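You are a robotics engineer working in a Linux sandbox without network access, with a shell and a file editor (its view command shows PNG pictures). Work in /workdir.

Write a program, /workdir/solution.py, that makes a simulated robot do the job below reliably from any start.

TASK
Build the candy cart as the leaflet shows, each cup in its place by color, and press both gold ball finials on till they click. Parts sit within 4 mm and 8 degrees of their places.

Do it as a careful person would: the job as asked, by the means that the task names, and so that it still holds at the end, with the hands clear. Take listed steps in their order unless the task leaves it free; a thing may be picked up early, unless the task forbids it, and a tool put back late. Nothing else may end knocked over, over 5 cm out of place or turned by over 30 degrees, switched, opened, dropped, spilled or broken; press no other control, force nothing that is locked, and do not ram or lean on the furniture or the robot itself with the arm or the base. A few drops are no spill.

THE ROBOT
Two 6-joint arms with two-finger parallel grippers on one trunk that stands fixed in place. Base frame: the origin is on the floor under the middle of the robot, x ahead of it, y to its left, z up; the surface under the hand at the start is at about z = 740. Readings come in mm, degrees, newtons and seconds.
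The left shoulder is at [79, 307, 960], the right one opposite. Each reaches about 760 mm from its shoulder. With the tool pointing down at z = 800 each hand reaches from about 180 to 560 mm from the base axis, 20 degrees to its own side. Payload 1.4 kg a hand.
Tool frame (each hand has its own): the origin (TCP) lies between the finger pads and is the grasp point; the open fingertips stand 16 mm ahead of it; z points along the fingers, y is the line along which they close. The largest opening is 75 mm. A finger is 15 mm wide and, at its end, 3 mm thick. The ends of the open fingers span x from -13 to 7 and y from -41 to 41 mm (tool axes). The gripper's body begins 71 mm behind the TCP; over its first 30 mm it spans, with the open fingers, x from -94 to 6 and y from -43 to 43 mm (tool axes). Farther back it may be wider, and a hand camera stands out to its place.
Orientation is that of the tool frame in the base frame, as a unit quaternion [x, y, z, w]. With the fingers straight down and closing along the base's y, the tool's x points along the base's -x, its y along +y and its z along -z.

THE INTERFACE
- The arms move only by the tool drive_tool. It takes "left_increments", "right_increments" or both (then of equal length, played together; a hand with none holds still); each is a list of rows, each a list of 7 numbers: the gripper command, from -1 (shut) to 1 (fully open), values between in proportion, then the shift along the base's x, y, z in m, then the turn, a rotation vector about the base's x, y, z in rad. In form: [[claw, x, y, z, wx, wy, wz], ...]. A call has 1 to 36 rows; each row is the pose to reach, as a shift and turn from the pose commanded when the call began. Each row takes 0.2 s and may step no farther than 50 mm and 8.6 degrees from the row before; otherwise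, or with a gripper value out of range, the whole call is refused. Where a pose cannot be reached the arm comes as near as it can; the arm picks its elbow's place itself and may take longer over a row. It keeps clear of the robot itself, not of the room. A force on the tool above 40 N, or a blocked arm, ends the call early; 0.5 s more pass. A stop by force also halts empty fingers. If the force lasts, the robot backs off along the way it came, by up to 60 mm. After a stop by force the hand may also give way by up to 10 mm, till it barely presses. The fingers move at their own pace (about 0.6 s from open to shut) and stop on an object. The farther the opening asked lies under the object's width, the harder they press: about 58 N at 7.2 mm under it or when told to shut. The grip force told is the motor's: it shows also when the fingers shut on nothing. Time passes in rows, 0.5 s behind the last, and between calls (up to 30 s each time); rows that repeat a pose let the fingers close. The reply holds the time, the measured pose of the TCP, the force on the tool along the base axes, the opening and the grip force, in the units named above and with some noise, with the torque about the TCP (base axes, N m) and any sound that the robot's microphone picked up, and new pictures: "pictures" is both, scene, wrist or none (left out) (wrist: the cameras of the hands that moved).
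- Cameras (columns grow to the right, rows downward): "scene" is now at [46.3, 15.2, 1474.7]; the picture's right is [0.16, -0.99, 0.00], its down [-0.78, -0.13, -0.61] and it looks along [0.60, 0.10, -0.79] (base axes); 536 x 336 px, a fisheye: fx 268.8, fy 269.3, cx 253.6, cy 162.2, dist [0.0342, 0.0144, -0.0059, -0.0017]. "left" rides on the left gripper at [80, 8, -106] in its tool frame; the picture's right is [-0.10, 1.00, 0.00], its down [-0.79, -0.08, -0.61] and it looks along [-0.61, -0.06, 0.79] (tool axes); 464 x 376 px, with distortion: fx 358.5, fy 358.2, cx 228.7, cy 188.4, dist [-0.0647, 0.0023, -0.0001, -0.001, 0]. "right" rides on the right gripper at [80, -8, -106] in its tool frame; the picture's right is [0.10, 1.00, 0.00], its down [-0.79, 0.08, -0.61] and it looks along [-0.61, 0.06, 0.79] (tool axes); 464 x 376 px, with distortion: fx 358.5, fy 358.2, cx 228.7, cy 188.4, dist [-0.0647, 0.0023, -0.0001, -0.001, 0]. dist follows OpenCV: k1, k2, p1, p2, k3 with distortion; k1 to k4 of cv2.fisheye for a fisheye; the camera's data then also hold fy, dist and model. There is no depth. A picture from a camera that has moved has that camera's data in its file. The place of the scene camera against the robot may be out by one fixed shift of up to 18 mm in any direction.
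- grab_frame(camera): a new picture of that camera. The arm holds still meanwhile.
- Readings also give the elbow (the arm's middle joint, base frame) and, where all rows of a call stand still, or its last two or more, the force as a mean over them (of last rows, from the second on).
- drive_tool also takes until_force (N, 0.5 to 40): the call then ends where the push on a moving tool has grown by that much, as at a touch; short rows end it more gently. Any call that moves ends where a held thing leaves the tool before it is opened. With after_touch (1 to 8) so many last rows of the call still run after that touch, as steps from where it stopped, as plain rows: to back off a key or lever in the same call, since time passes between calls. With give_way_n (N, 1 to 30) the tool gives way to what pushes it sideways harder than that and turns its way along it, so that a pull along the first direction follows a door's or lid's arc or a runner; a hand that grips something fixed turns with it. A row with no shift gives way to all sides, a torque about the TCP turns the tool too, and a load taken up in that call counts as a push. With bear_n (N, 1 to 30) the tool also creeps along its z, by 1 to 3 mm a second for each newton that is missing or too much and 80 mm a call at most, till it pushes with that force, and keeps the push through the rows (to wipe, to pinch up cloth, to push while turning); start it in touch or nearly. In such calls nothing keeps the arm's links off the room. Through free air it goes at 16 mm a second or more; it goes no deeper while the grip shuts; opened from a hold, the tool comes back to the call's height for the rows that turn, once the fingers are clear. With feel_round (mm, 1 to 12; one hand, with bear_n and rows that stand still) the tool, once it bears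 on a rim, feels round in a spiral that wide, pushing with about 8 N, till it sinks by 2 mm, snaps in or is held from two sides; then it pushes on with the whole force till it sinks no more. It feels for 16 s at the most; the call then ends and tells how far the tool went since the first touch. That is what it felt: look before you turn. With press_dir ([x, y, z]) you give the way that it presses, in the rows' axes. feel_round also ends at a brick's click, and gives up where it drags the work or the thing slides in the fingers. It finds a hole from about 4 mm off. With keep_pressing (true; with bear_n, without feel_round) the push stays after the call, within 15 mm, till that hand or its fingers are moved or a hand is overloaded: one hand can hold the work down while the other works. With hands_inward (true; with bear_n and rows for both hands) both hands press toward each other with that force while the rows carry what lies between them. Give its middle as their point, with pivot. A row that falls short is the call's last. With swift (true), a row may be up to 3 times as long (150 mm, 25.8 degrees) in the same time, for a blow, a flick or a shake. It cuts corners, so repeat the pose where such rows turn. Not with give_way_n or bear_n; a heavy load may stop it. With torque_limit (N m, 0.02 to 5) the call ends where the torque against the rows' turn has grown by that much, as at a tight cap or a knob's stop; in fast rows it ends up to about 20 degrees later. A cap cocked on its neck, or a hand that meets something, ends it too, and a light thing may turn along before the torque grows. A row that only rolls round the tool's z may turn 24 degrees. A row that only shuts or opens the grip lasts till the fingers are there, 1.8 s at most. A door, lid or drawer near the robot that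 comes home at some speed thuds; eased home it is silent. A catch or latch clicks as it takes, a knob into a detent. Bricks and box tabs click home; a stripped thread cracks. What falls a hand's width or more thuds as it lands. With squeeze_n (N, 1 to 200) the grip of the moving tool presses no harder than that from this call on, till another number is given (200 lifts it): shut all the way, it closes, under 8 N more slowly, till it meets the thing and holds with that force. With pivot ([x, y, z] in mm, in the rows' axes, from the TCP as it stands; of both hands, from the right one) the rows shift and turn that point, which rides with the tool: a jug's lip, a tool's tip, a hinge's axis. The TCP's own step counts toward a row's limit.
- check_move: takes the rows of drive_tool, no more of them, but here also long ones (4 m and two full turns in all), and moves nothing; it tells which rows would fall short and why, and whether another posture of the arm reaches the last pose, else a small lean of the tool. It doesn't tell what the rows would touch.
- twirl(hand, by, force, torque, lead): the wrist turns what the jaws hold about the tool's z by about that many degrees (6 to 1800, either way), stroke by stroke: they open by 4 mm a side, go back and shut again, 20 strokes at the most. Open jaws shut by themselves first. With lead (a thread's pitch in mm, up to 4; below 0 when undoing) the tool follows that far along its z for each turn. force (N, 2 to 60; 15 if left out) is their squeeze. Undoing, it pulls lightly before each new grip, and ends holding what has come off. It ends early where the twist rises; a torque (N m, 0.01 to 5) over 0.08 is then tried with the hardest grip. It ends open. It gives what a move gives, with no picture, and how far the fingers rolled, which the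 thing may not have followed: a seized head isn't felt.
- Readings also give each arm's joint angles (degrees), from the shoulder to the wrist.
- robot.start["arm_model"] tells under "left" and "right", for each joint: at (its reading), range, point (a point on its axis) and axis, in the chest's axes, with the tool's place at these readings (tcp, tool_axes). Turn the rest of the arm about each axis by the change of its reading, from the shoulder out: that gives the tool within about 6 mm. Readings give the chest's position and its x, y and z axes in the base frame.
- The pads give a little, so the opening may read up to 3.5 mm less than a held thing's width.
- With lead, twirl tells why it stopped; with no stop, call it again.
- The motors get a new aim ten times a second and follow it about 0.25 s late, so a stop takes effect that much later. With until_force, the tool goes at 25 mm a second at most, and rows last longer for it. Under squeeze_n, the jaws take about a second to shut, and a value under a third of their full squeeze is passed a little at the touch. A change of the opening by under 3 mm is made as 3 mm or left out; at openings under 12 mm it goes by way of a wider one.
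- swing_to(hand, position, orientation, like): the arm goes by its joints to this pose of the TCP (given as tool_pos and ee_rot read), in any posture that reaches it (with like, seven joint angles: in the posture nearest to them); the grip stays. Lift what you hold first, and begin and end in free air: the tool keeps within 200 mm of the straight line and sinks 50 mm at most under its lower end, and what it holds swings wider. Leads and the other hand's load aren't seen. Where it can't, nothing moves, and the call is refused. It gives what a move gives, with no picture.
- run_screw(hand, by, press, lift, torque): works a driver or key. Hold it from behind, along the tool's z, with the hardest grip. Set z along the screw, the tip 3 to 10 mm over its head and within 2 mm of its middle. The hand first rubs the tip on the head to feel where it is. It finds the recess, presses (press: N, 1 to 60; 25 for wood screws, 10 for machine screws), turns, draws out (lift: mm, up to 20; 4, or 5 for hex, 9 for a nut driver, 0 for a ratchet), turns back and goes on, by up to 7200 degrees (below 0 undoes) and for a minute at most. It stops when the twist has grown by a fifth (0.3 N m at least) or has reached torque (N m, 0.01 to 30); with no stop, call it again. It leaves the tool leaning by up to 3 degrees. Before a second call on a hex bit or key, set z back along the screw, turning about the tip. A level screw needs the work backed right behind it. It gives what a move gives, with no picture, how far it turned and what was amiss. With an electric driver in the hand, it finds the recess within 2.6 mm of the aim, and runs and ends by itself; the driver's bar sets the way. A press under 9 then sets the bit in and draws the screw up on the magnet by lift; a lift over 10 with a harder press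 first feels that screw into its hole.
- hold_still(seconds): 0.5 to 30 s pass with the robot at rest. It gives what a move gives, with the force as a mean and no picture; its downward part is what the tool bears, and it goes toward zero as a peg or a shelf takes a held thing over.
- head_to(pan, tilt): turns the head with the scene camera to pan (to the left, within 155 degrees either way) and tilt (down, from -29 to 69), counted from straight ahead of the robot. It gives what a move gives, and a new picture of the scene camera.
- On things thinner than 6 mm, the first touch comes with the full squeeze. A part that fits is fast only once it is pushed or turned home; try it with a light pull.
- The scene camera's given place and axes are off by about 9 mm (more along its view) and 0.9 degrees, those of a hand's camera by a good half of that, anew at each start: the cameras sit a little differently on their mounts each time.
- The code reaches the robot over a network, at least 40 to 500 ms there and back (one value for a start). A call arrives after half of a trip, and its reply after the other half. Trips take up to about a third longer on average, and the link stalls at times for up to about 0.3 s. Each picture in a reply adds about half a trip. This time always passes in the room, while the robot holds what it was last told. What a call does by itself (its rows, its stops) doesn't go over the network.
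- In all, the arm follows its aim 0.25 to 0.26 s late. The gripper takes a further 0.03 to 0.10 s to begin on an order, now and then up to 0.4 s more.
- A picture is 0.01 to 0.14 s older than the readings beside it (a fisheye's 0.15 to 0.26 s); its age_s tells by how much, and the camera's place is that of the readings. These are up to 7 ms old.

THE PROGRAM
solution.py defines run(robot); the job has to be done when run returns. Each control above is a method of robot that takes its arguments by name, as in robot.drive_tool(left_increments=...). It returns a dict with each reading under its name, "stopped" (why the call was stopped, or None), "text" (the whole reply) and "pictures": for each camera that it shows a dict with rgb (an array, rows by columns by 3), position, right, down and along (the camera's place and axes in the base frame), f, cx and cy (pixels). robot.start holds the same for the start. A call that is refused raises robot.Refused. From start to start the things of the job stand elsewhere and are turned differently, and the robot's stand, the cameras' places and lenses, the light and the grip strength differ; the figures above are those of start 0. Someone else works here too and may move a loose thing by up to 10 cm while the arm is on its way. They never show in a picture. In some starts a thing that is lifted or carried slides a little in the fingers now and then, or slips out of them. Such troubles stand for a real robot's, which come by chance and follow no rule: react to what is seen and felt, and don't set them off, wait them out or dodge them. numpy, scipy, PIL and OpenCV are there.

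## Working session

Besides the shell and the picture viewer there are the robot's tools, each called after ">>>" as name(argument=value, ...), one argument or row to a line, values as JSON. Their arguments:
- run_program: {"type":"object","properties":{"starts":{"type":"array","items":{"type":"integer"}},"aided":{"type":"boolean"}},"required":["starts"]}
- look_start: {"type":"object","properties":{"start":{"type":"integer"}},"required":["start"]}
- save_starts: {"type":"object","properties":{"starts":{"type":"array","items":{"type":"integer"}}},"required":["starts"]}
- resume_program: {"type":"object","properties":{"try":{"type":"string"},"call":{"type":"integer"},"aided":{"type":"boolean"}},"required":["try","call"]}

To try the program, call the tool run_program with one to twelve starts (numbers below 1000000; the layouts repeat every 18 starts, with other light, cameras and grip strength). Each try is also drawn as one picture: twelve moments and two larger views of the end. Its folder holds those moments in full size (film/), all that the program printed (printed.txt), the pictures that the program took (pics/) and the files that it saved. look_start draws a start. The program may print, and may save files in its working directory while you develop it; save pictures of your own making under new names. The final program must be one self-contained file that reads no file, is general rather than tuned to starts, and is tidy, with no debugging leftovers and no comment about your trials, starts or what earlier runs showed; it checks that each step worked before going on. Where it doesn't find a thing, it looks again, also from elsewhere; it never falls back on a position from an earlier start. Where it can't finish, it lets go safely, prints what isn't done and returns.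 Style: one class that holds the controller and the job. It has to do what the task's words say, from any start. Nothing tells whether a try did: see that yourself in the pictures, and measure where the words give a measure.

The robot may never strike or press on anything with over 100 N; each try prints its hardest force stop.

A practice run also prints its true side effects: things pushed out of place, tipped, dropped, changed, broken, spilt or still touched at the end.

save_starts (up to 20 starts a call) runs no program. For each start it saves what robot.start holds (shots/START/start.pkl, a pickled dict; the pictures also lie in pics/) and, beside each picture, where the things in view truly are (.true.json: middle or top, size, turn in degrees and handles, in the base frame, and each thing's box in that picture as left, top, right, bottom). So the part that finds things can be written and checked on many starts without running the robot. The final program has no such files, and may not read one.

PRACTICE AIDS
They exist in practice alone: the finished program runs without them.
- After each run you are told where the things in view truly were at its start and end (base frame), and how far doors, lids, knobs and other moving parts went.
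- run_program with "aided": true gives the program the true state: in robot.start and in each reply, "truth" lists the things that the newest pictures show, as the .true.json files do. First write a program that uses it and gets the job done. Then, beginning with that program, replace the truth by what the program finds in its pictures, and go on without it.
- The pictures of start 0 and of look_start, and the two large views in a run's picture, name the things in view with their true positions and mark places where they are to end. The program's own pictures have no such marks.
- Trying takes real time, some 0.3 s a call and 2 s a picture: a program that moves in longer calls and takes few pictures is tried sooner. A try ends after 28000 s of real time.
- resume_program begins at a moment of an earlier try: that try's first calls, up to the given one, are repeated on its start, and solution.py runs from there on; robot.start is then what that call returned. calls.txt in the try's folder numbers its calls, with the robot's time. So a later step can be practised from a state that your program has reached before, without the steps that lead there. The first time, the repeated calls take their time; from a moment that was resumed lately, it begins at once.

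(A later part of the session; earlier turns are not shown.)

```bash
cd /workdir; ls; ls src; wc -l src/*; ls runs | tail -8; cat cfg.json; ls tmp | tr '\n' ' '
```

```text
pics
runs
shots
solution.py
src
start0
tmp
p1_math.py
p2_mesh.py
p3_vision.py
p4_kit.py
p5_arm.py
q1_belief.py
q2_move.py
q3_look.py
q4_plan.py
q5_hand.py
q6_job.py
q7_run.py
   111 src/p1_math.py
    80 src/p2_mesh.py
   383 src/p3_vision.py
   270 src/p4_kit.py
   144 src/p5_arm.py
   134 src/q1_belief.py
    92 src/q2_move.py
   275 src/q3_look.py
   293 src/q4_plan.py
   254 src/q5_hand.py
   170 src/q6_job.py
     4 src/q7_run.py
  2210 total
036_start70
036_start71
037_start72
037_start80
037_start85
037_start86
037_start87
037_start88
P_canopy.pkl P_cradle.pkl P_deck.pkl P_finger.pkl P_handle.pkl P_pin.pkl P_rail.pkl P_upright.pkl P_wheel.pkl _cls.py a.png a1.py a2.py a3.py a4.py a_play.py a_rep.py a_rep2.py ana.py ana2.py ana2_0.pkl ana2_15.pkl ana3.py b.png base0.py build.py c2.py c3.py cal010.pkl cal1.py cal2.py cal3.py cal4.py cal4_0.pkl cal4_1.pkl cal5.py cal6.py cfg.json cl0.pkl cl9.pkl cups.py deckposes.pkl deckposes2.pkl det.py dev.py dry.py e1.py e10.py e11.py e12.py e13.py e14.py e15.py e16.py e17.py e18.py e19.py e2.py e20.py e21.py e22.py e23.py e24.py e25.py e3.py e4.py e5.py e6.py e7.py e8.py e9.py ed.py end.py f2.py f3.py f4.py fall.py fine1.py inhand.py kin.py lag.py layouts.py lib.py lost.py m_ball.py m_deck.py m_deck2.py m_finger.py m_finger2.py m_more.py m_more2.py m_parts.py mock.py mont.py nf.py o1.txt o2.txt pinfit.py plan.py rep.py replay.py see.py seeks.py show.py src_035 st.py stiff.py surv.py t.py top.py trials.py vp.py vp2.py vp3.py w0.pkl w1.pkl w10.pkl w11.pkl w12.pkl w13.pkl w14.pkl w15.pkl w16.pkl w17.pkl w2.pkl w2.py w3.pkl w3.py w4.pkl w5.pkl w6.pkl w7.pkl w8.pkl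 w9.pkl why.py x_bench.py x_both.py x_dev.py x_press.py x_rep.py x_survey.py x_tmp.py x_try.py z.py zoom.py cat: cfg.json: No such file or directory
```

```bash
cd /workdir; cat src/p4_kit.py
```

```text
# ---------------------------------------------------------------- the kit

TABLE = 740.0
WOOD, BURNT, DOWEL, GOLD = (205, 177, 126), (64, 53, 42), (210, 150, 95), (200, 163, 65)
WHITE, PINK, MDF, TAB, DARK = (225, 218, 200), (205, 125, 140), (148, 130, 102), (100, 80, 62), (60, 60, 58)
ROSE, SNOW = (222, 140, 168), (222, 217, 210)
SAME = np.eye(4)
FACING_Y = turn(X, 90)
ACROSS = turn(Z, 90)
FACING_X = ACROSS @ FACING_Y
DOWN = turn(Y, 180)
HALF_TURNS = np.array([SAME, turn(Z, 180)])
YAWS = np.array([turn(Z, angle) for angle in range(0, 360, 15)])
SPINS = np.array([turn(Y, angle) @ flip for angle in range(0, 360, 15) for flip in HALF_TURNS])


def block(length, width, low, high, x=0.0, y=0.0, corner=0.0, frame=SAME):
    """A box with rounded upright edges that stands for part of a thing when clearances are checked."""
    return frame @ shift(x, y, (low + high) / 2), [length / 2 - corner, width / 2 - corner, (high - low) / 2, corner, 0]


def drum(radius, low, high, x=0.0, y=0.0, frame=SAME):
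    return block(2 * radius, 2 * radius, low, high, x, y, radius, frame)


def pinches(point, width, tilts=range(-30, 56, 10), frame=SAME, cost=0.0, pad=8.0, sink=0.0):
    """Grips that close along y with the pads on a point; a tilt above zero lowers the camera's side."""
    return [SimpleNamespace(frame=frame @ pose(point) @ turn(Y, -tilt) @ DOWN @ shift(z=-pad), width=width,
                            cost=cost + abs(tilt - 10) / 100, sink=sink) for tilt in tilts]


def all_round(points, width, step=30):
    """Makeshift grips on these points from all sides."""
    return [grip for point in points for grip in pinches(point, width, range(-180, 180, step), cost=6)]


def nips(x, y, depth, width, angle=0):
    """Fingertip grips on the edges of a plate that lies flat. They sink till the tips touch, `depth` under its middle."""
    return [grip for yaw in (angle, angle + 180)
            for grip in pinches((0, 0, 0), width, (-15, 0, 15, 30), FACING_Y @ shift(x, y, -depth) @ turn(Z, yaw), 10, 18, 2.5)]


def kind(faces, blocks, grips=(), turns=HALF_TURNS, rests=(SAME,), spares=(), squeeze=200, rough=0.1, flat=1, tips=180, needs=0.3, settles=1.5):
    """A kind of thing: `turns` leave it unchanged, `rests` are the ways in which it may lie on the table, its shape is
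    known to within `rough`, it `needs` that share of its edges in a picture to count as seen, and it `settles` by so many
    degrees when it is let go. It has a twin, `awkward`, that may also be held by the spare grips."""
    mesh = solid(faces)
    a, b = mesh.points[mesh.ends.T]
    along = np.vstack([a + part * (b - a) for part in np.linspace(0, 1, 9)])
    cell = max(4.0, np.ptp(along, axis=0).max() / 14)
    hull = along[np.unique(np.round(along / [cell, cell, cell / 2]), axis=0, return_index=True)[1]]
    middle = (along.min(0) + along.max(0)) / 2
    for grip in [*grips, *spares]:
        x, y, z = carry(inv(grip.frame), along).T
        grip.depth = 15 - z[(x < 8) & (x > -25) & (np.abs(y) < grip.width / 2 + 8)].min(initial=13)
    shape = SimpleNamespace(mesh=mesh, blocks=blocks, hull=hull, middle=middle, radius=norm(along - middle, axis=1).max(),
                            grips=grips, turns=turns, squeeze=squeeze, rough=rough, flat=flat, tips=tips, needs=needs, settles=settles,
                            shows=1 - np.abs(unit(turn_vector(turns[2]))) if len(turns) > 2 else 1,
                            rests=[shift(z=TABLE - carry(rest, along)[:, 2].min()) @ rest for rest in rests])
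    shape.awkward = copy.copy(shape)
    shape.awkward.grips = [*grips, *spares]
    return shape


def wobble(shape, mm, degrees):
    """The doubt of a thing that may have shifted, and turned about its middle."""
    return adjoint(pose(shape.middle)) @ spread(mm, degrees) @ adjoint(pose(shape.middle)).T


def plate(outline, thickness, colour, rim=None, holes=(), frame=FACING_Y):
    return placed(frame, prism(outline, -thickness / 2, thickness / 2, colour, rim, holes))


def tab(width, depth, thickness, x=0.0):
    return plate(mirrored([(width / 2 - 1.3, -depth), (width / 2, 1.3 - depth), (width / 2, -0.05)]) + [x, 0], thickness, TAB)


def make_deck():
    recesses = [ring(18.6, x) for x in (-54, 0, 54)]
    slots = [oblong(20.2, 6, x, y) for x in (-48, 48) for y in (-39, 39)] + [oblong(6, 28.3, x) for x in (-95, 95)]
    faces = prism(oblong(214.3, 96.3, corner=4.8), -11.8, 0, WOOD, BURNT, recesses + slots)
    faces += [([at_height(recess, -5.7)], WOOD) for recess in recesses]
    faces += prism(oblong(13.6, 96, 30), -29.4, -11.9, WOOD)
    axle = shift(30, 0, -19.3) @ FACING_Y
    faces += placed(axle, lathe([(0, -82.2), (4.9, -82.2), (5.9, -81.2), (5.9, -48), (5.9, 48), (5.9, 81.2), (4.9, 82.2), (0, 82.2)], DOWEL))
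    blocks = [block(214, 96, -12, -9), drum(6, -82, 82, frame=axle), block(14, 96, -30, -12, 30)]
    leg = [(-44, -66), (-32, -66), (-24, -32), (24, -32), (32, -66), (44, -66), (40, -11.8), (-40, -11.8)]
    hook = [(-153, 0), (-130, -8), (-107.2, -12), (-107.2, 0), (-128, 4.1), (-130, 22.2), (-133, 22.2), (-135.5, 17.2),
            (-135.5, 7.1), (-146.5, 7.1), (-146.5, 17.2), (-149, 22.2), (-152.2, 22.2)]
    for side in (-1, 1):
        faces += plate(leg, 6, WOOD, BURNT, frame=shift(87 * side) @ FACING_X)
        faces += plate(hook, 6, WOOD, BURNT, frame=shift(y=33 * side) @ FACING_Y)
        faces.append(([at_height(ring(2.45, 30, 73 * side, 16), -13.3)], (40, 25, 15)))
        blocks += [block(6, 88, -66, -12, 87 * side), block(25, 6, -8, 22, -140.5, 33 * side), block(22, 6, -12, 3, -118, 33 * side),
                   block(214, 29, -9, 0, 0, 33.5 * side), block(34, 38, -9, 0, 90 * side)]
    grips = [grip for x in (-27, 27) for yaw in (-90, 90) for grip in pinches((0, 0, 3.2), 17, range(0, 51, 10), shift(x) @ turn(Z, yaw))]
    return kind(faces, blocks, grips, SAME[None], tips=12, needs=0.38)


def make_wheel():
    windows = [np.vstack([ring(36.9, count=6, start=a + 3.5, end=a + 41.5), ring(13.1, count=2, start=a + 35, end=a + 10)])
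               for a in range(0, 360, 45)]
    hub = lathe([(6.2, -7.6), (6.6, -8), (11, -8), (11, 8), (6.6, 8), (6.2, 7.6), (6.2, -7.6)], WHITE)
    faces = plate(ring(45, count=64), 5.9, PINK, BURNT, windows + [ring(9)]) + placed(FACING_Y, hub)
    spares = nips(0, 0, -3, 22) + pinches((0, 0, 37), 6, (-45, -12, 12, 45), cost=1)
    wheel = kind(faces, [drum(45, -3, 3, frame=FACING_Y), drum(11, -8, 8, frame=FACING_Y)],
                 pinches((0, 0, 37), 6, (-25, 0, 25)), SPINS, [FACING_Y], spares, settles=(1.5, 13, 1.5))
    wheel.awkward.turns = SPINS[np.arange(len(SPINS)) % 6 < 2]
    return wheel


def make_pin():
    faces = lathe([(0, 0), (2.25, 0), (2.25, 10.8), (2.8, 10.85), (6.3, 14.1), (6.3, 25.2), (5.5, 27.5), (4.1, 29), (0, 29)], GOLD, 20)
    grips = pinches((1, 0, 20.5), 12.7) + pinches((1, 0, 24), 12.7, (-15, -10, -5, 0, 5), cost=0.5)
    grips += pinches((0, 0, 19.5), 12.7, (-90, -55, -48, 55, 65, 90, 105), cost=1, pad=12)
    spares = all_round([(0, 0, 20)], 12.7, 20) + nips(0, 14.5, 6.3, 29)
    return kind(faces, [drum(2.3, 0, 12), drum(6.4, 13, 29)], grips, YAWS, [SAME, FACING_Y, DOWN], spares)


def make_handle():
    knob = lathe([(4.8, 37.5), (5.8, 37.5), (9, 40.5), (9, 48.5), (6, 51.5), (0, 51.5)], GOLD, 20)
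    faces = placed(FACING_Y, knob + placed(DOWN, knob) + lathe([(4.75, -37.5), (4.75, 37.5)], DOWEL, 20))
    blocks = [drum(r, low, high, frame=FACING_Y) for r, low, high in ((4.8, -38, 38), (9, 38, 51.5), (9, -51.5, -38))]
    spares = [grip for x in (-20, 20) for grip in pinches((x, 0, 1), 9.6, frame=ACROSS, cost=4)]
    return kind(faces, blocks, pinches((0, 0, 1), 9.6, frame=ACROSS), SPINS, spares=spares)


def make_cup(colour, candy):
    faces = lathe([(0, 0), (16.6, 0), (21.7, 34), (20, 29)], colour, 32) + lathe([(19.98, 29), (0, 29)], candy, 32)
    cup = kind(faces, [drum(19, 0, 17), drum(22, 17, 35)], pinches((0, 0, 27), 44), YAWS, squeeze=9, rough=0.5, flat=0, tips=15,
               spares=all_round([(0, 0, 8)], 37.5, 20) + all_round([(0, 0, 25)], 43, 20), settles=(6, 6, 1.5))
    cup.mesh.patches[-1] = cup.mesh.patches[-2]  # the candy has no sharp edge against the wall
    return cup


def make_rail():
    scallops = [ring(7, 14 * k, 17.3, 9, 0, 180)[:9 if k == -5 else 8] for k in range(5, -6, -1)]
    holes = [ring(2.2, 14 * k, 15.1, 12) for k in range(-5, 6)]
    faces = plate(np.vstack([[(-77, 0), (77, 0)], *scallops]), 5.9, WHITE, BURNT, holes)
    faces += tab(20, 10.8, 5.6, -48) + tab(20, 10.8, 5.6, 48)
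    grips = [grip for x in (-21, -7, 7, 21) for grip in pinches((x, 0, 13), 6, cost=abs(x) / 50)]
    spares = [grip for x in (-70, -21, 21, 70) for grip in nips(x, 12.1, 3, 24.3) + all_round([(0.9 * x, 0, 11)], 6)]
    return kind(faces, [block(154, 6, 0, 24), block(116, 6, -11, 0)], grips, rests=[FACING_Y], spares=spares)


def make_upright():
    widths = (22, 22, 21.6, 19.4, 16.4, 13.9, 13, 14, 16.5, 19.5, 21.6, 22, 22)
    star = np.where(np.arange(10)[:, None] % 2, 3.9, 8) * ring(1, count=10, start=90, end=414) + [0, 92]
    faces = plate(mirrored(np.c_[widths, np.linspace(0, 112.1, 13)]), 6, WHITE, BURNT, [star]) + tab(28, 10.6, 5.7)
    faces += lathe([(2.85, 112.15), (2.85, 127.7), (2.1, 128.5), (0, 128.5)], DOWEL, 16)
    blocks = [block(44, 6, -11, 35), block(32, 6, 35, 77), block(44, 6, 77, 112), drum(3, 112, 129)]
    grips = pinches((0, 0, 74), 6) + pinches((0, 0, 100), 6, cost=0.2) + pinches((0, 0, 104), 44, frame=ACROSS, cost=0.2)
    spares = nips(0, 8, 3, 44, 90) + nips(0, 56, 3, 27, 90) + nips(0, 104, 3, 44, 90) + all_round([(0, 0, z) for z in (14, 56, 100)], 6)
    return kind(faces, blocks, grips, rests=[FACING_Y], spares=spares)


def make_canopy():
    faces = prism(oblong(234, 100), 0, 5.7, SNOW, BURNT, [ring(3.4, x, 0, 16) for x in (-95, 95)])[2:]
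    for k in range(-6, 7):
        colour, holes = SNOW if k % 2 else ROSE, [ring(3.4, 19 * k, 0, 16)[::-1]] * (abs(k) == 5)
        faces += [([at_height(outline[::way], z) for outline in [oblong(18, 100, 18 * k)] + holes], colour) for way, z in ((1, 5.7), (-1, 0))]
        flap = np.vstack([ring(8.98, 18 * k, -8.3, 7, 180, 360), [(18 * k + 8.98, -0.03), (18 * k - 8.98, -0.03)]])
        for y in (-49, 49):
            faces += plate(flap, 2, colour, frame=shift(y=y) @ FACING_Y)
    faces += prism(oblong(64, 22, corner=3), 5.75, 21.8, SNOW, None, [oblong(22.5, 4.6)])
    faces.append(([at_height(oblong(22.55, 4.65), 20.8)], (90, 90, 85)))
    blocks = [block(234, 100, 0, 6), block(64, 22, 6, 22), block(234, 2, -17, 0, 0, -49), block(234, 2, -17, 0, 0, 49)]
    grips = [grip for x in (-16, -8, 0, 8) for grip in pinches((x, 0, 16.5), 22, range(-20, 51, 10), cost=abs(x) / 10)]
    grips += pinches((0, 0, 16), 64, range(-20, 51, 10), ACROSS, 0.5)
    spares = [grip for x in (-18, 18) for y in (-49, 49) for grip in pinches((x, y, -9), 2, range(140, 221, 20), cost=10)]
    return kind(faces, blocks, grips, spares=spares, needs=0.45)


def make_ball():
    faces = lathe([(3.2, 8), (3.2, 0), (7.25, 0), (9.2, 2), (10.5, 4.5), (11.2, 7.5), (11.45, 11), (11.05, 14.5), (9.85, 17.5),
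                   (7.7, 20), (4.3, 22), (0, 22)], GOLD)
    return kind(faces, [drum(11.5, 5, 16), drum(9, 0, 22)], pinches((0, 0, 11), 23), YAWS,
                spares=all_round([(0, 0, 11)], 23, 15), flat=0)


def make_board():
    outline = mirrored([(15.8, 0), (16.5, 1.7), (21.2, 2.3), (25.2, 5.5), (27.4, 9.1), (27.9, 12.5), (26.9, 17.2), (25.4, 23),
                        (26.6, 26.9), (30, 29.8), (26.7, 32.5), (25.5, 36.5), (26.6, 41.5), (27.9, 46.9), (27.2, 51.6),
                        (24.5, 55), (20.9, 57.3), (16.5, 57.7), (11.8, 56.4), (7.7, 55.3), (3.8, 55.8), (0, 59.7)])
    return kind(plate(outline, 4, DARK, TAB) + tab(22, 9.5, 3.8), [block(58, 4, 0, 59), block(22, 4, -10, 0)],
                pinches((0, 0, 30), 4, range(-40, 61, 10)), rests=[FACING_Y],
                spares=nips(0, 12.5, 2, 55.8, 90) + nips(0, 47, 2, 55.8, 90) + all_round([(-14, 0, 14), (14, 0, 14), (0, 0, 44)], 4))


def make_cradle():
    faces = prism(oblong(28, 66), 0, 1, MDF)
    for y in (-29, 29):
        faces += plate(mirrored([(11, 1.05), (11, 20), (5.8, 20), (5.8, 16.3)]), 7.4, MDF, frame=shift(y=y) @ FACING_Y)
    return kind(faces, [block(28, 68, 0, 2), block(22, 8, 0, 20, 0, -29), block(22, 8, 0, 20, 0, 29)], rough=1.5)


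def make_stand():
    holes = [ring(2.7, -60.5, 0, 12), ring(2.7, -105, 0, 12), oblong(22.5, 4.6)]
    return kind(prism(oblong(172, 44.5, -42.6, 0, 3), -18, 0, MDF, BURNT, holes), [block(172, 45, -18, 0, -42.6)], turns=SAME[None], rough=0.5)


def make_rack():
    return kind(prism(oblong(249, 210, 104.5, 0, 3), -18, 0, MDF, BURNT), [block(249, 210, -18, 0, 104.5)], turns=SAME[None], rough=0.5)


def make_leaflet():
    sheet = turn(Y, 30) @ shift(z=153.5) @ FACING_X
    return kind(plate(oblong(429, 307), 1, (280, 275, 260), frame=sheet), [block(435, 312, -3, 60, frame=sheet), block(100, 435, 0, 190, 150)],
                turns=SAME[None], rough=6)


def make_beam():
    """The beam on which the arms are mounted."""
    faces = [face for y in range(-385, 386, 110) for face in prism(oblong(110, 109.9, 108, y), 795, 861, DARK)]
    return kind(faces, [block(300, 880, 790, 862, 14)])


KINDS = {"deck": make_deck(), "wheel": make_wheel(), "pin": make_pin(), "handle": make_handle(),
         "teal": make_cup((50, 125, 117), (180, 182, 174)), "orange": make_cup((190, 113, 44), (165, 140, 55)),
         "purple": make_cup((105, 72, 135), (165, 115, 133)), "rail": make_rail(), "upright": make_upright(),
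         "canopy": make_canopy(), "ball": make_ball(), "board": make_board(), "cradle": make_cradle(),
         "stand": make_stand(), "rack": make_rack(), "leaflet": make_leaflet(), "beam": make_beam()}


def seat(frame, depth, way=Z, base="deck", span=20, play=0.4, length=X):
    """Where a part belongs on its base. It goes in against `way`, for `depth` mm; it has to be lined up
    to within `play`, as far as `span` from its middle along its `length`."""
    return SimpleNamespace(frame=frame, depth=depth, way=way, base=base, out=way * (depth + 10), span=span, play=play, length=length)


LEAFLET = {"wheel": [seat(shift(30, 57 * side, -19.3), 33, side * Y, play=0.7) for side in (-1, 1)],
           "pin": [seat(shift(30, 73 * side, -25.4), 11.3) for side in (-1, 1)],
           "handle": [seat(shift(-141, 0, 11.9), 15, span=35, play=0.7, length=Y)],
           **{cup: [seat(shift(x, 0, -5.7), 6, play=0.7)] for cup, x in (("teal", -54), ("orange", 0), ("purple", 54))},
           "rail": [seat(shift(y=39 * side), 11, span=55) for side in (-1, 1)],
           "upright": [seat(shift(95 * side) @ ACROSS, 11) for side in (-1, 1)],
           "canopy": [seat(shift(z=112.1), 16.4, span=95, play=0.6)],
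           "ball": [seat(shift(95 * side, 0, 5.7), 11, base="canopy") for side in (-1, 1)],
           "board": [seat(shift(z=21.8), 10, base="canopy")]}
PIN_HOLES = [seat(shift(x, 0, -11), 11, base="stand") for x in (-60.5, -105)]
NAMES = {part: [part] if len(seats) == 1 else [part + " 1", part + " 2"] for part, seats in LEAFLET.items()}
SWAY = {"rail": spread(0.15, (0.8, 0.1, 0.15)), "upright": spread(0.15, (0.8, 0.1, 0.3)), "canopy": spread((1.3, 0.4, 0.2), (0.3, 0.1, 0.2))}
ROOM = {"pin": (0, 0, 8), "ball": (0, 0, 14), "teal": (0, 0, 24), "orange": (0, 0, 24), "purple": (0, 0, 24), "handle": (9, 50, 2)}
PACKED = {**{f"wheel {k + 1}": ("rack", shift(0, y, 33) @ ACROSS) for k, y in enumerate((-52, 52))},
          **{f"rail {k + 1}": ("rack", shift(x) @ ACROSS) for k, x in enumerate((60, 120))},
          **{f"upright {k + 1}": ("rack", shift(185, y) @ ACROSS) for k, y in enumerate((-45, 45))},
          "board": ("stand", SAME), "handle": ("cradle", shift(z=21))}


def finger_sections(opening):
    """Cross-sections of one finger in the tool's axes, from its root to its tip."""
    sizes = ((-59.5, -66, 8.2, 4, 24.4), (-47.6, -58.9, 5.8, 3, 22.6), (-21.4, -38.2, 6.2, 1.5, 11.3),
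             (-8.7, -26.3, 5.2, 0.6, 7.4), (14.1, -6.8, 6.3, 0.1, 2.8), (15.3, -5.1, 1.3, 0.15, 1.2))
    return np.array([[(back, inner, z), (front, inner, z), (front, outer, z), (back, 0.6 * outer + 0.4 * inner, z)]
                     for z, back, front, inner, outer in sizes]) + [0, opening / 2, 0]


def make_finger(side):
    sections, faces = (finger_sections(0) * [1, side, 1])[:, ::side], []
    for a, b in zip(sections, sections[1:]):
        for k in range(4):
            faces += [([np.array([a[k - 1], a[k], b[k]])], DARK), ([np.array([a[k - 1], b[k], b[k - 1]])], DARK)]
    mesh = solid(faces + [([sections[0][::-1]], DARK), ([sections[-1]], DARK)])
    mesh.smooth[:], mesh.patches[:] = True, 0
    return mesh


FINGERS = {side: make_finger(side) for side in (-1, 1)}
GRIPPER = SimpleNamespace(middle=np.array([0, 0, -15.0]), hull=at_height(oblong(20, 75), 0), radius=50, rough=0.5, needs=0.7)
SLIDER = (8, 0, -53)
```

```bash
cd /workdir; cat src/p1_math.py src/p2_mesh.py
```

```text
import collections
import contextlib
import copy
import functools
import itertools
from types import SimpleNamespace

import cv2
import numpy as np
from scipy.linalg import block_diag
from scipy.ndimage import distance_transform_edt
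from scipy.sparse import coo_matrix
from scipy.sparse.csgraph import connected_components, dijkstra
from scipy.spatial import ConvexHull
from scipy.spatial.transform import Rotation

# ---------------------------------------------------------------- rigid motions (mm, degrees)

X, Y, Z = np.eye(3)
norm, inv = np.linalg.norm, np.linalg.inv


def unit(v):
    v = np.asarray(v, float)
    return v / np.maximum(norm(v, axis=-1, keepdims=True), 1e-12)


def skew(v):
    return np.array([[0, -v[2], v[1]], [v[2], 0, -v[0]], [-v[1], v[0], 0.0]])


def pose(position=(0, 0, 0), rotation=None):
    frame = np.eye(4)
    frame[:3, 3] = position
    if rotation is not None:
        frame[:3, :3] = rotation
    return frame


def shift(x=0.0, y=0.0, z=0.0):
    return pose((x, y, z))


def turn(axis, degrees=None):
    """A turn about an axis; without degrees, the axis is a rotation vector in radians."""
    size = np.sqrt(np.dot(axis, axis))
    angle = size if degrees is None else np.radians(degrees)
    k = skew(np.divide(axis, max(size, 1e-12)))
    return pose(rotation=np.eye(3) + np.sin(angle) * k + (1 - np.cos(angle)) * k @ k)


def turn_vector(frame):
    r = frame[:3, :3]
    v = np.array([r[2, 1] - r[1, 2], r[0, 2] - r[2, 0], r[1, 0] - r[0, 1]]) / 2
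    sine, cosine = np.sqrt(v @ v), (np.trace(r) - 1) / 2
    if cosine < -0.99:
        return Rotation.from_matrix(r).as_rotvec()
    return v * (np.arctan2(sine, cosine) / sine if sine > 1e-9 else 1.0)


def moved(frame, step):
    """The frame after a step (shift, rotation vector) given in its own axes."""
    return frame @ pose(step[:3]) @ turn(step[3:])


def step_between(a, b):
    relative = inv(a) @ b
    return np.r_[relative[:3, 3], turn_vector(relative)]


def gap(a, b):
    """Distance and angle between two frames."""
    step = step_between(a, b)
    return norm(step[:3]), np.degrees(norm(step[3:]))


def carry(frame, points):
    return np.asarray(points, float) @ frame[:3, :3].T + frame[:3, 3]


def carry_all(frames, points):
    return points @ frames[:, :3, :3].transpose(0, 2, 1) + frames[:, None, :3, 3]


def heading(frame):
    return np.degrees(np.arctan2(frame[1, 0], frame[0, 0]))


def wrap(degrees, period=360):
    return (degrees + period / 2) % period - period / 2


def aligning(a, b):
    """The smallest turn that takes direction a to direction b."""
    axis = np.cross(unit(a), unit(b))
    if norm(axis) < 1e-9:
        axis = np.cross(a, [0.3, 0.5, 0.8])
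    return turn(axis, np.degrees(np.arccos(np.clip(unit(a) @ unit(b), -1, 1))))


def spread(mm, degrees):
    """The covariance of a step with these standard deviations."""
    return np.diag(np.r_[np.broadcast_to(mm, 3), np.radians(np.broadcast_to(degrees, 3))] ** 2)


def adjoint(frame):
    """Takes a step in the axes of `frame` to the same motion in the axes of its parent."""
    r = frame[:3, :3]
    return np.block([[r, skew(frame[:3, 3]) @ r], [np.zeros((3, 3)), r]])


# ---------------------------------------------------------------- building shapes
# A face is (outlines, colour): the first outline runs anticlockwise, the others are holes.

def ring(radius, x=0.0, y=0.0, count=24, start=0, end=None):
    angles = np.radians(np.arange(count) * 360 / count if end is None else np.linspace(start, end, count))
    return np.c_[x + radius * np.cos(angles), y + radius * np.sin(angles)]


def oblong(length, width, x=0.0, y=0.0, corner=0.0):
    signs = ((1, 1), (-1, 1), (-1, -1), (1, -1))
    return np.vstack([ring(corner, x + a * (length / 2 - corner), y + b * (width / 2 - corner),
                           5 if corner else 1, 90 * k, 90 * k + 90) for k, (a, b) in enumerate(signs)])


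def mirrored(half):
    """A whole outline from its right half, which runs upward."""
    half = np.array(half, float)
    return np.vstack([half, (half[half[:, 0] > 0] * [-1, 1])[::-1]])


def at_height(outline, z):
    return np.c_[outline, np.full(len(outline), z)]


def prism(outline, low, high, colour, rim=None, holes=()):
    outlines = [np.array(outline, float)] + [np.array(hole, float)[::-1] for hole in holes]
    faces = [([at_height(o, high) for o in outlines], colour),
             ([at_height(o[::-1], low) for o in outlines], colour)]
    for o in outlines:
        for a, b in zip(o, np.roll(o, -1, axis=0)):
            faces.append(([np.array([[*a, low], [*b, low], [*b, high], [*a, high]])], rim or colour))
    return faces


def lathe(profile, colour, count=24):
    """A turned body from (radius, height) points, which run upward on its outside."""
    faces = []
    for (r0, z0), (r1, z1) in zip(profile, profile[1:]):
        a, b = at_height(ring(r0, count=count), z0), at_height(ring(r1, count=count), z1)
        if z0 == z1:
            outlines = [a, b[::-1]] if r0 > r1 else [b[::-1], a]
            faces.append((outlines[:2 if min(r0, r1) else 1], colour))
        else:
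            faces += [([np.array([a[k - 1], a[k], b[k], b[k - 1]])], colour) for k in range(count)]
    return faces


def placed(frame, faces):
    return [([carry(frame, o) for o in outlines], colour) for outlines, colour in faces]


def solid(faces):
    """Joins faces into a mesh that knows its edges and its smooth patches."""
    index, points, loops, normals, owners = {}, [], [], [], {}
    for number, (outlines, _) in enumerate(faces):
        loops.append([])
        for outline in outlines:
            loop = [index.setdefault(tuple(key), len(index)) for key in np.round(outline * 100).astype(int)]
            for k, point in zip(loop, outline):
                if k == len(points):
                    points.append(point)
            loops[-1].append(np.array(loop))
            for a, b in zip(loop, loop[1:] + loop[:1]):
                if a != b:
                    owners.setdefault((min(a, b), max(a, b)), []).append(number)
        normals.append(np.cross(outlines[0], np.roll(outlines[0], -1, axis=0)).sum(0))
    points, normals = np.array(points), unit(normals)
    colours = np.array([colour for _, colour in faces], float)
    ends = np.array(list(owners))
    sides = np.array([(o[0], o[-1]) for o in owners.values()])
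    one, two = sides.T
    smooth = ((normals[one] * normals[two]).sum(1) > 0.82) & (colours[one] == colours[two]).all(1) & (one != two)
    links = coo_matrix((np.ones(smooth.sum()), (one[smooth], two[smooth])), (len(faces),) * 2)
    return SimpleNamespace(points=points, loops=loops, normals=normals, colours=colours, ends=ends, sides=sides,
                           anchors=points[[face[0][0] for face in loops]], smooth=smooth,
                           patches=connected_components(links, directed=False)[1],
                           corners=np.concatenate([face[0] for face in loops]),
                           starts=np.cumsum([0] + [len(face[0]) for face in loops[:-1]]))
```

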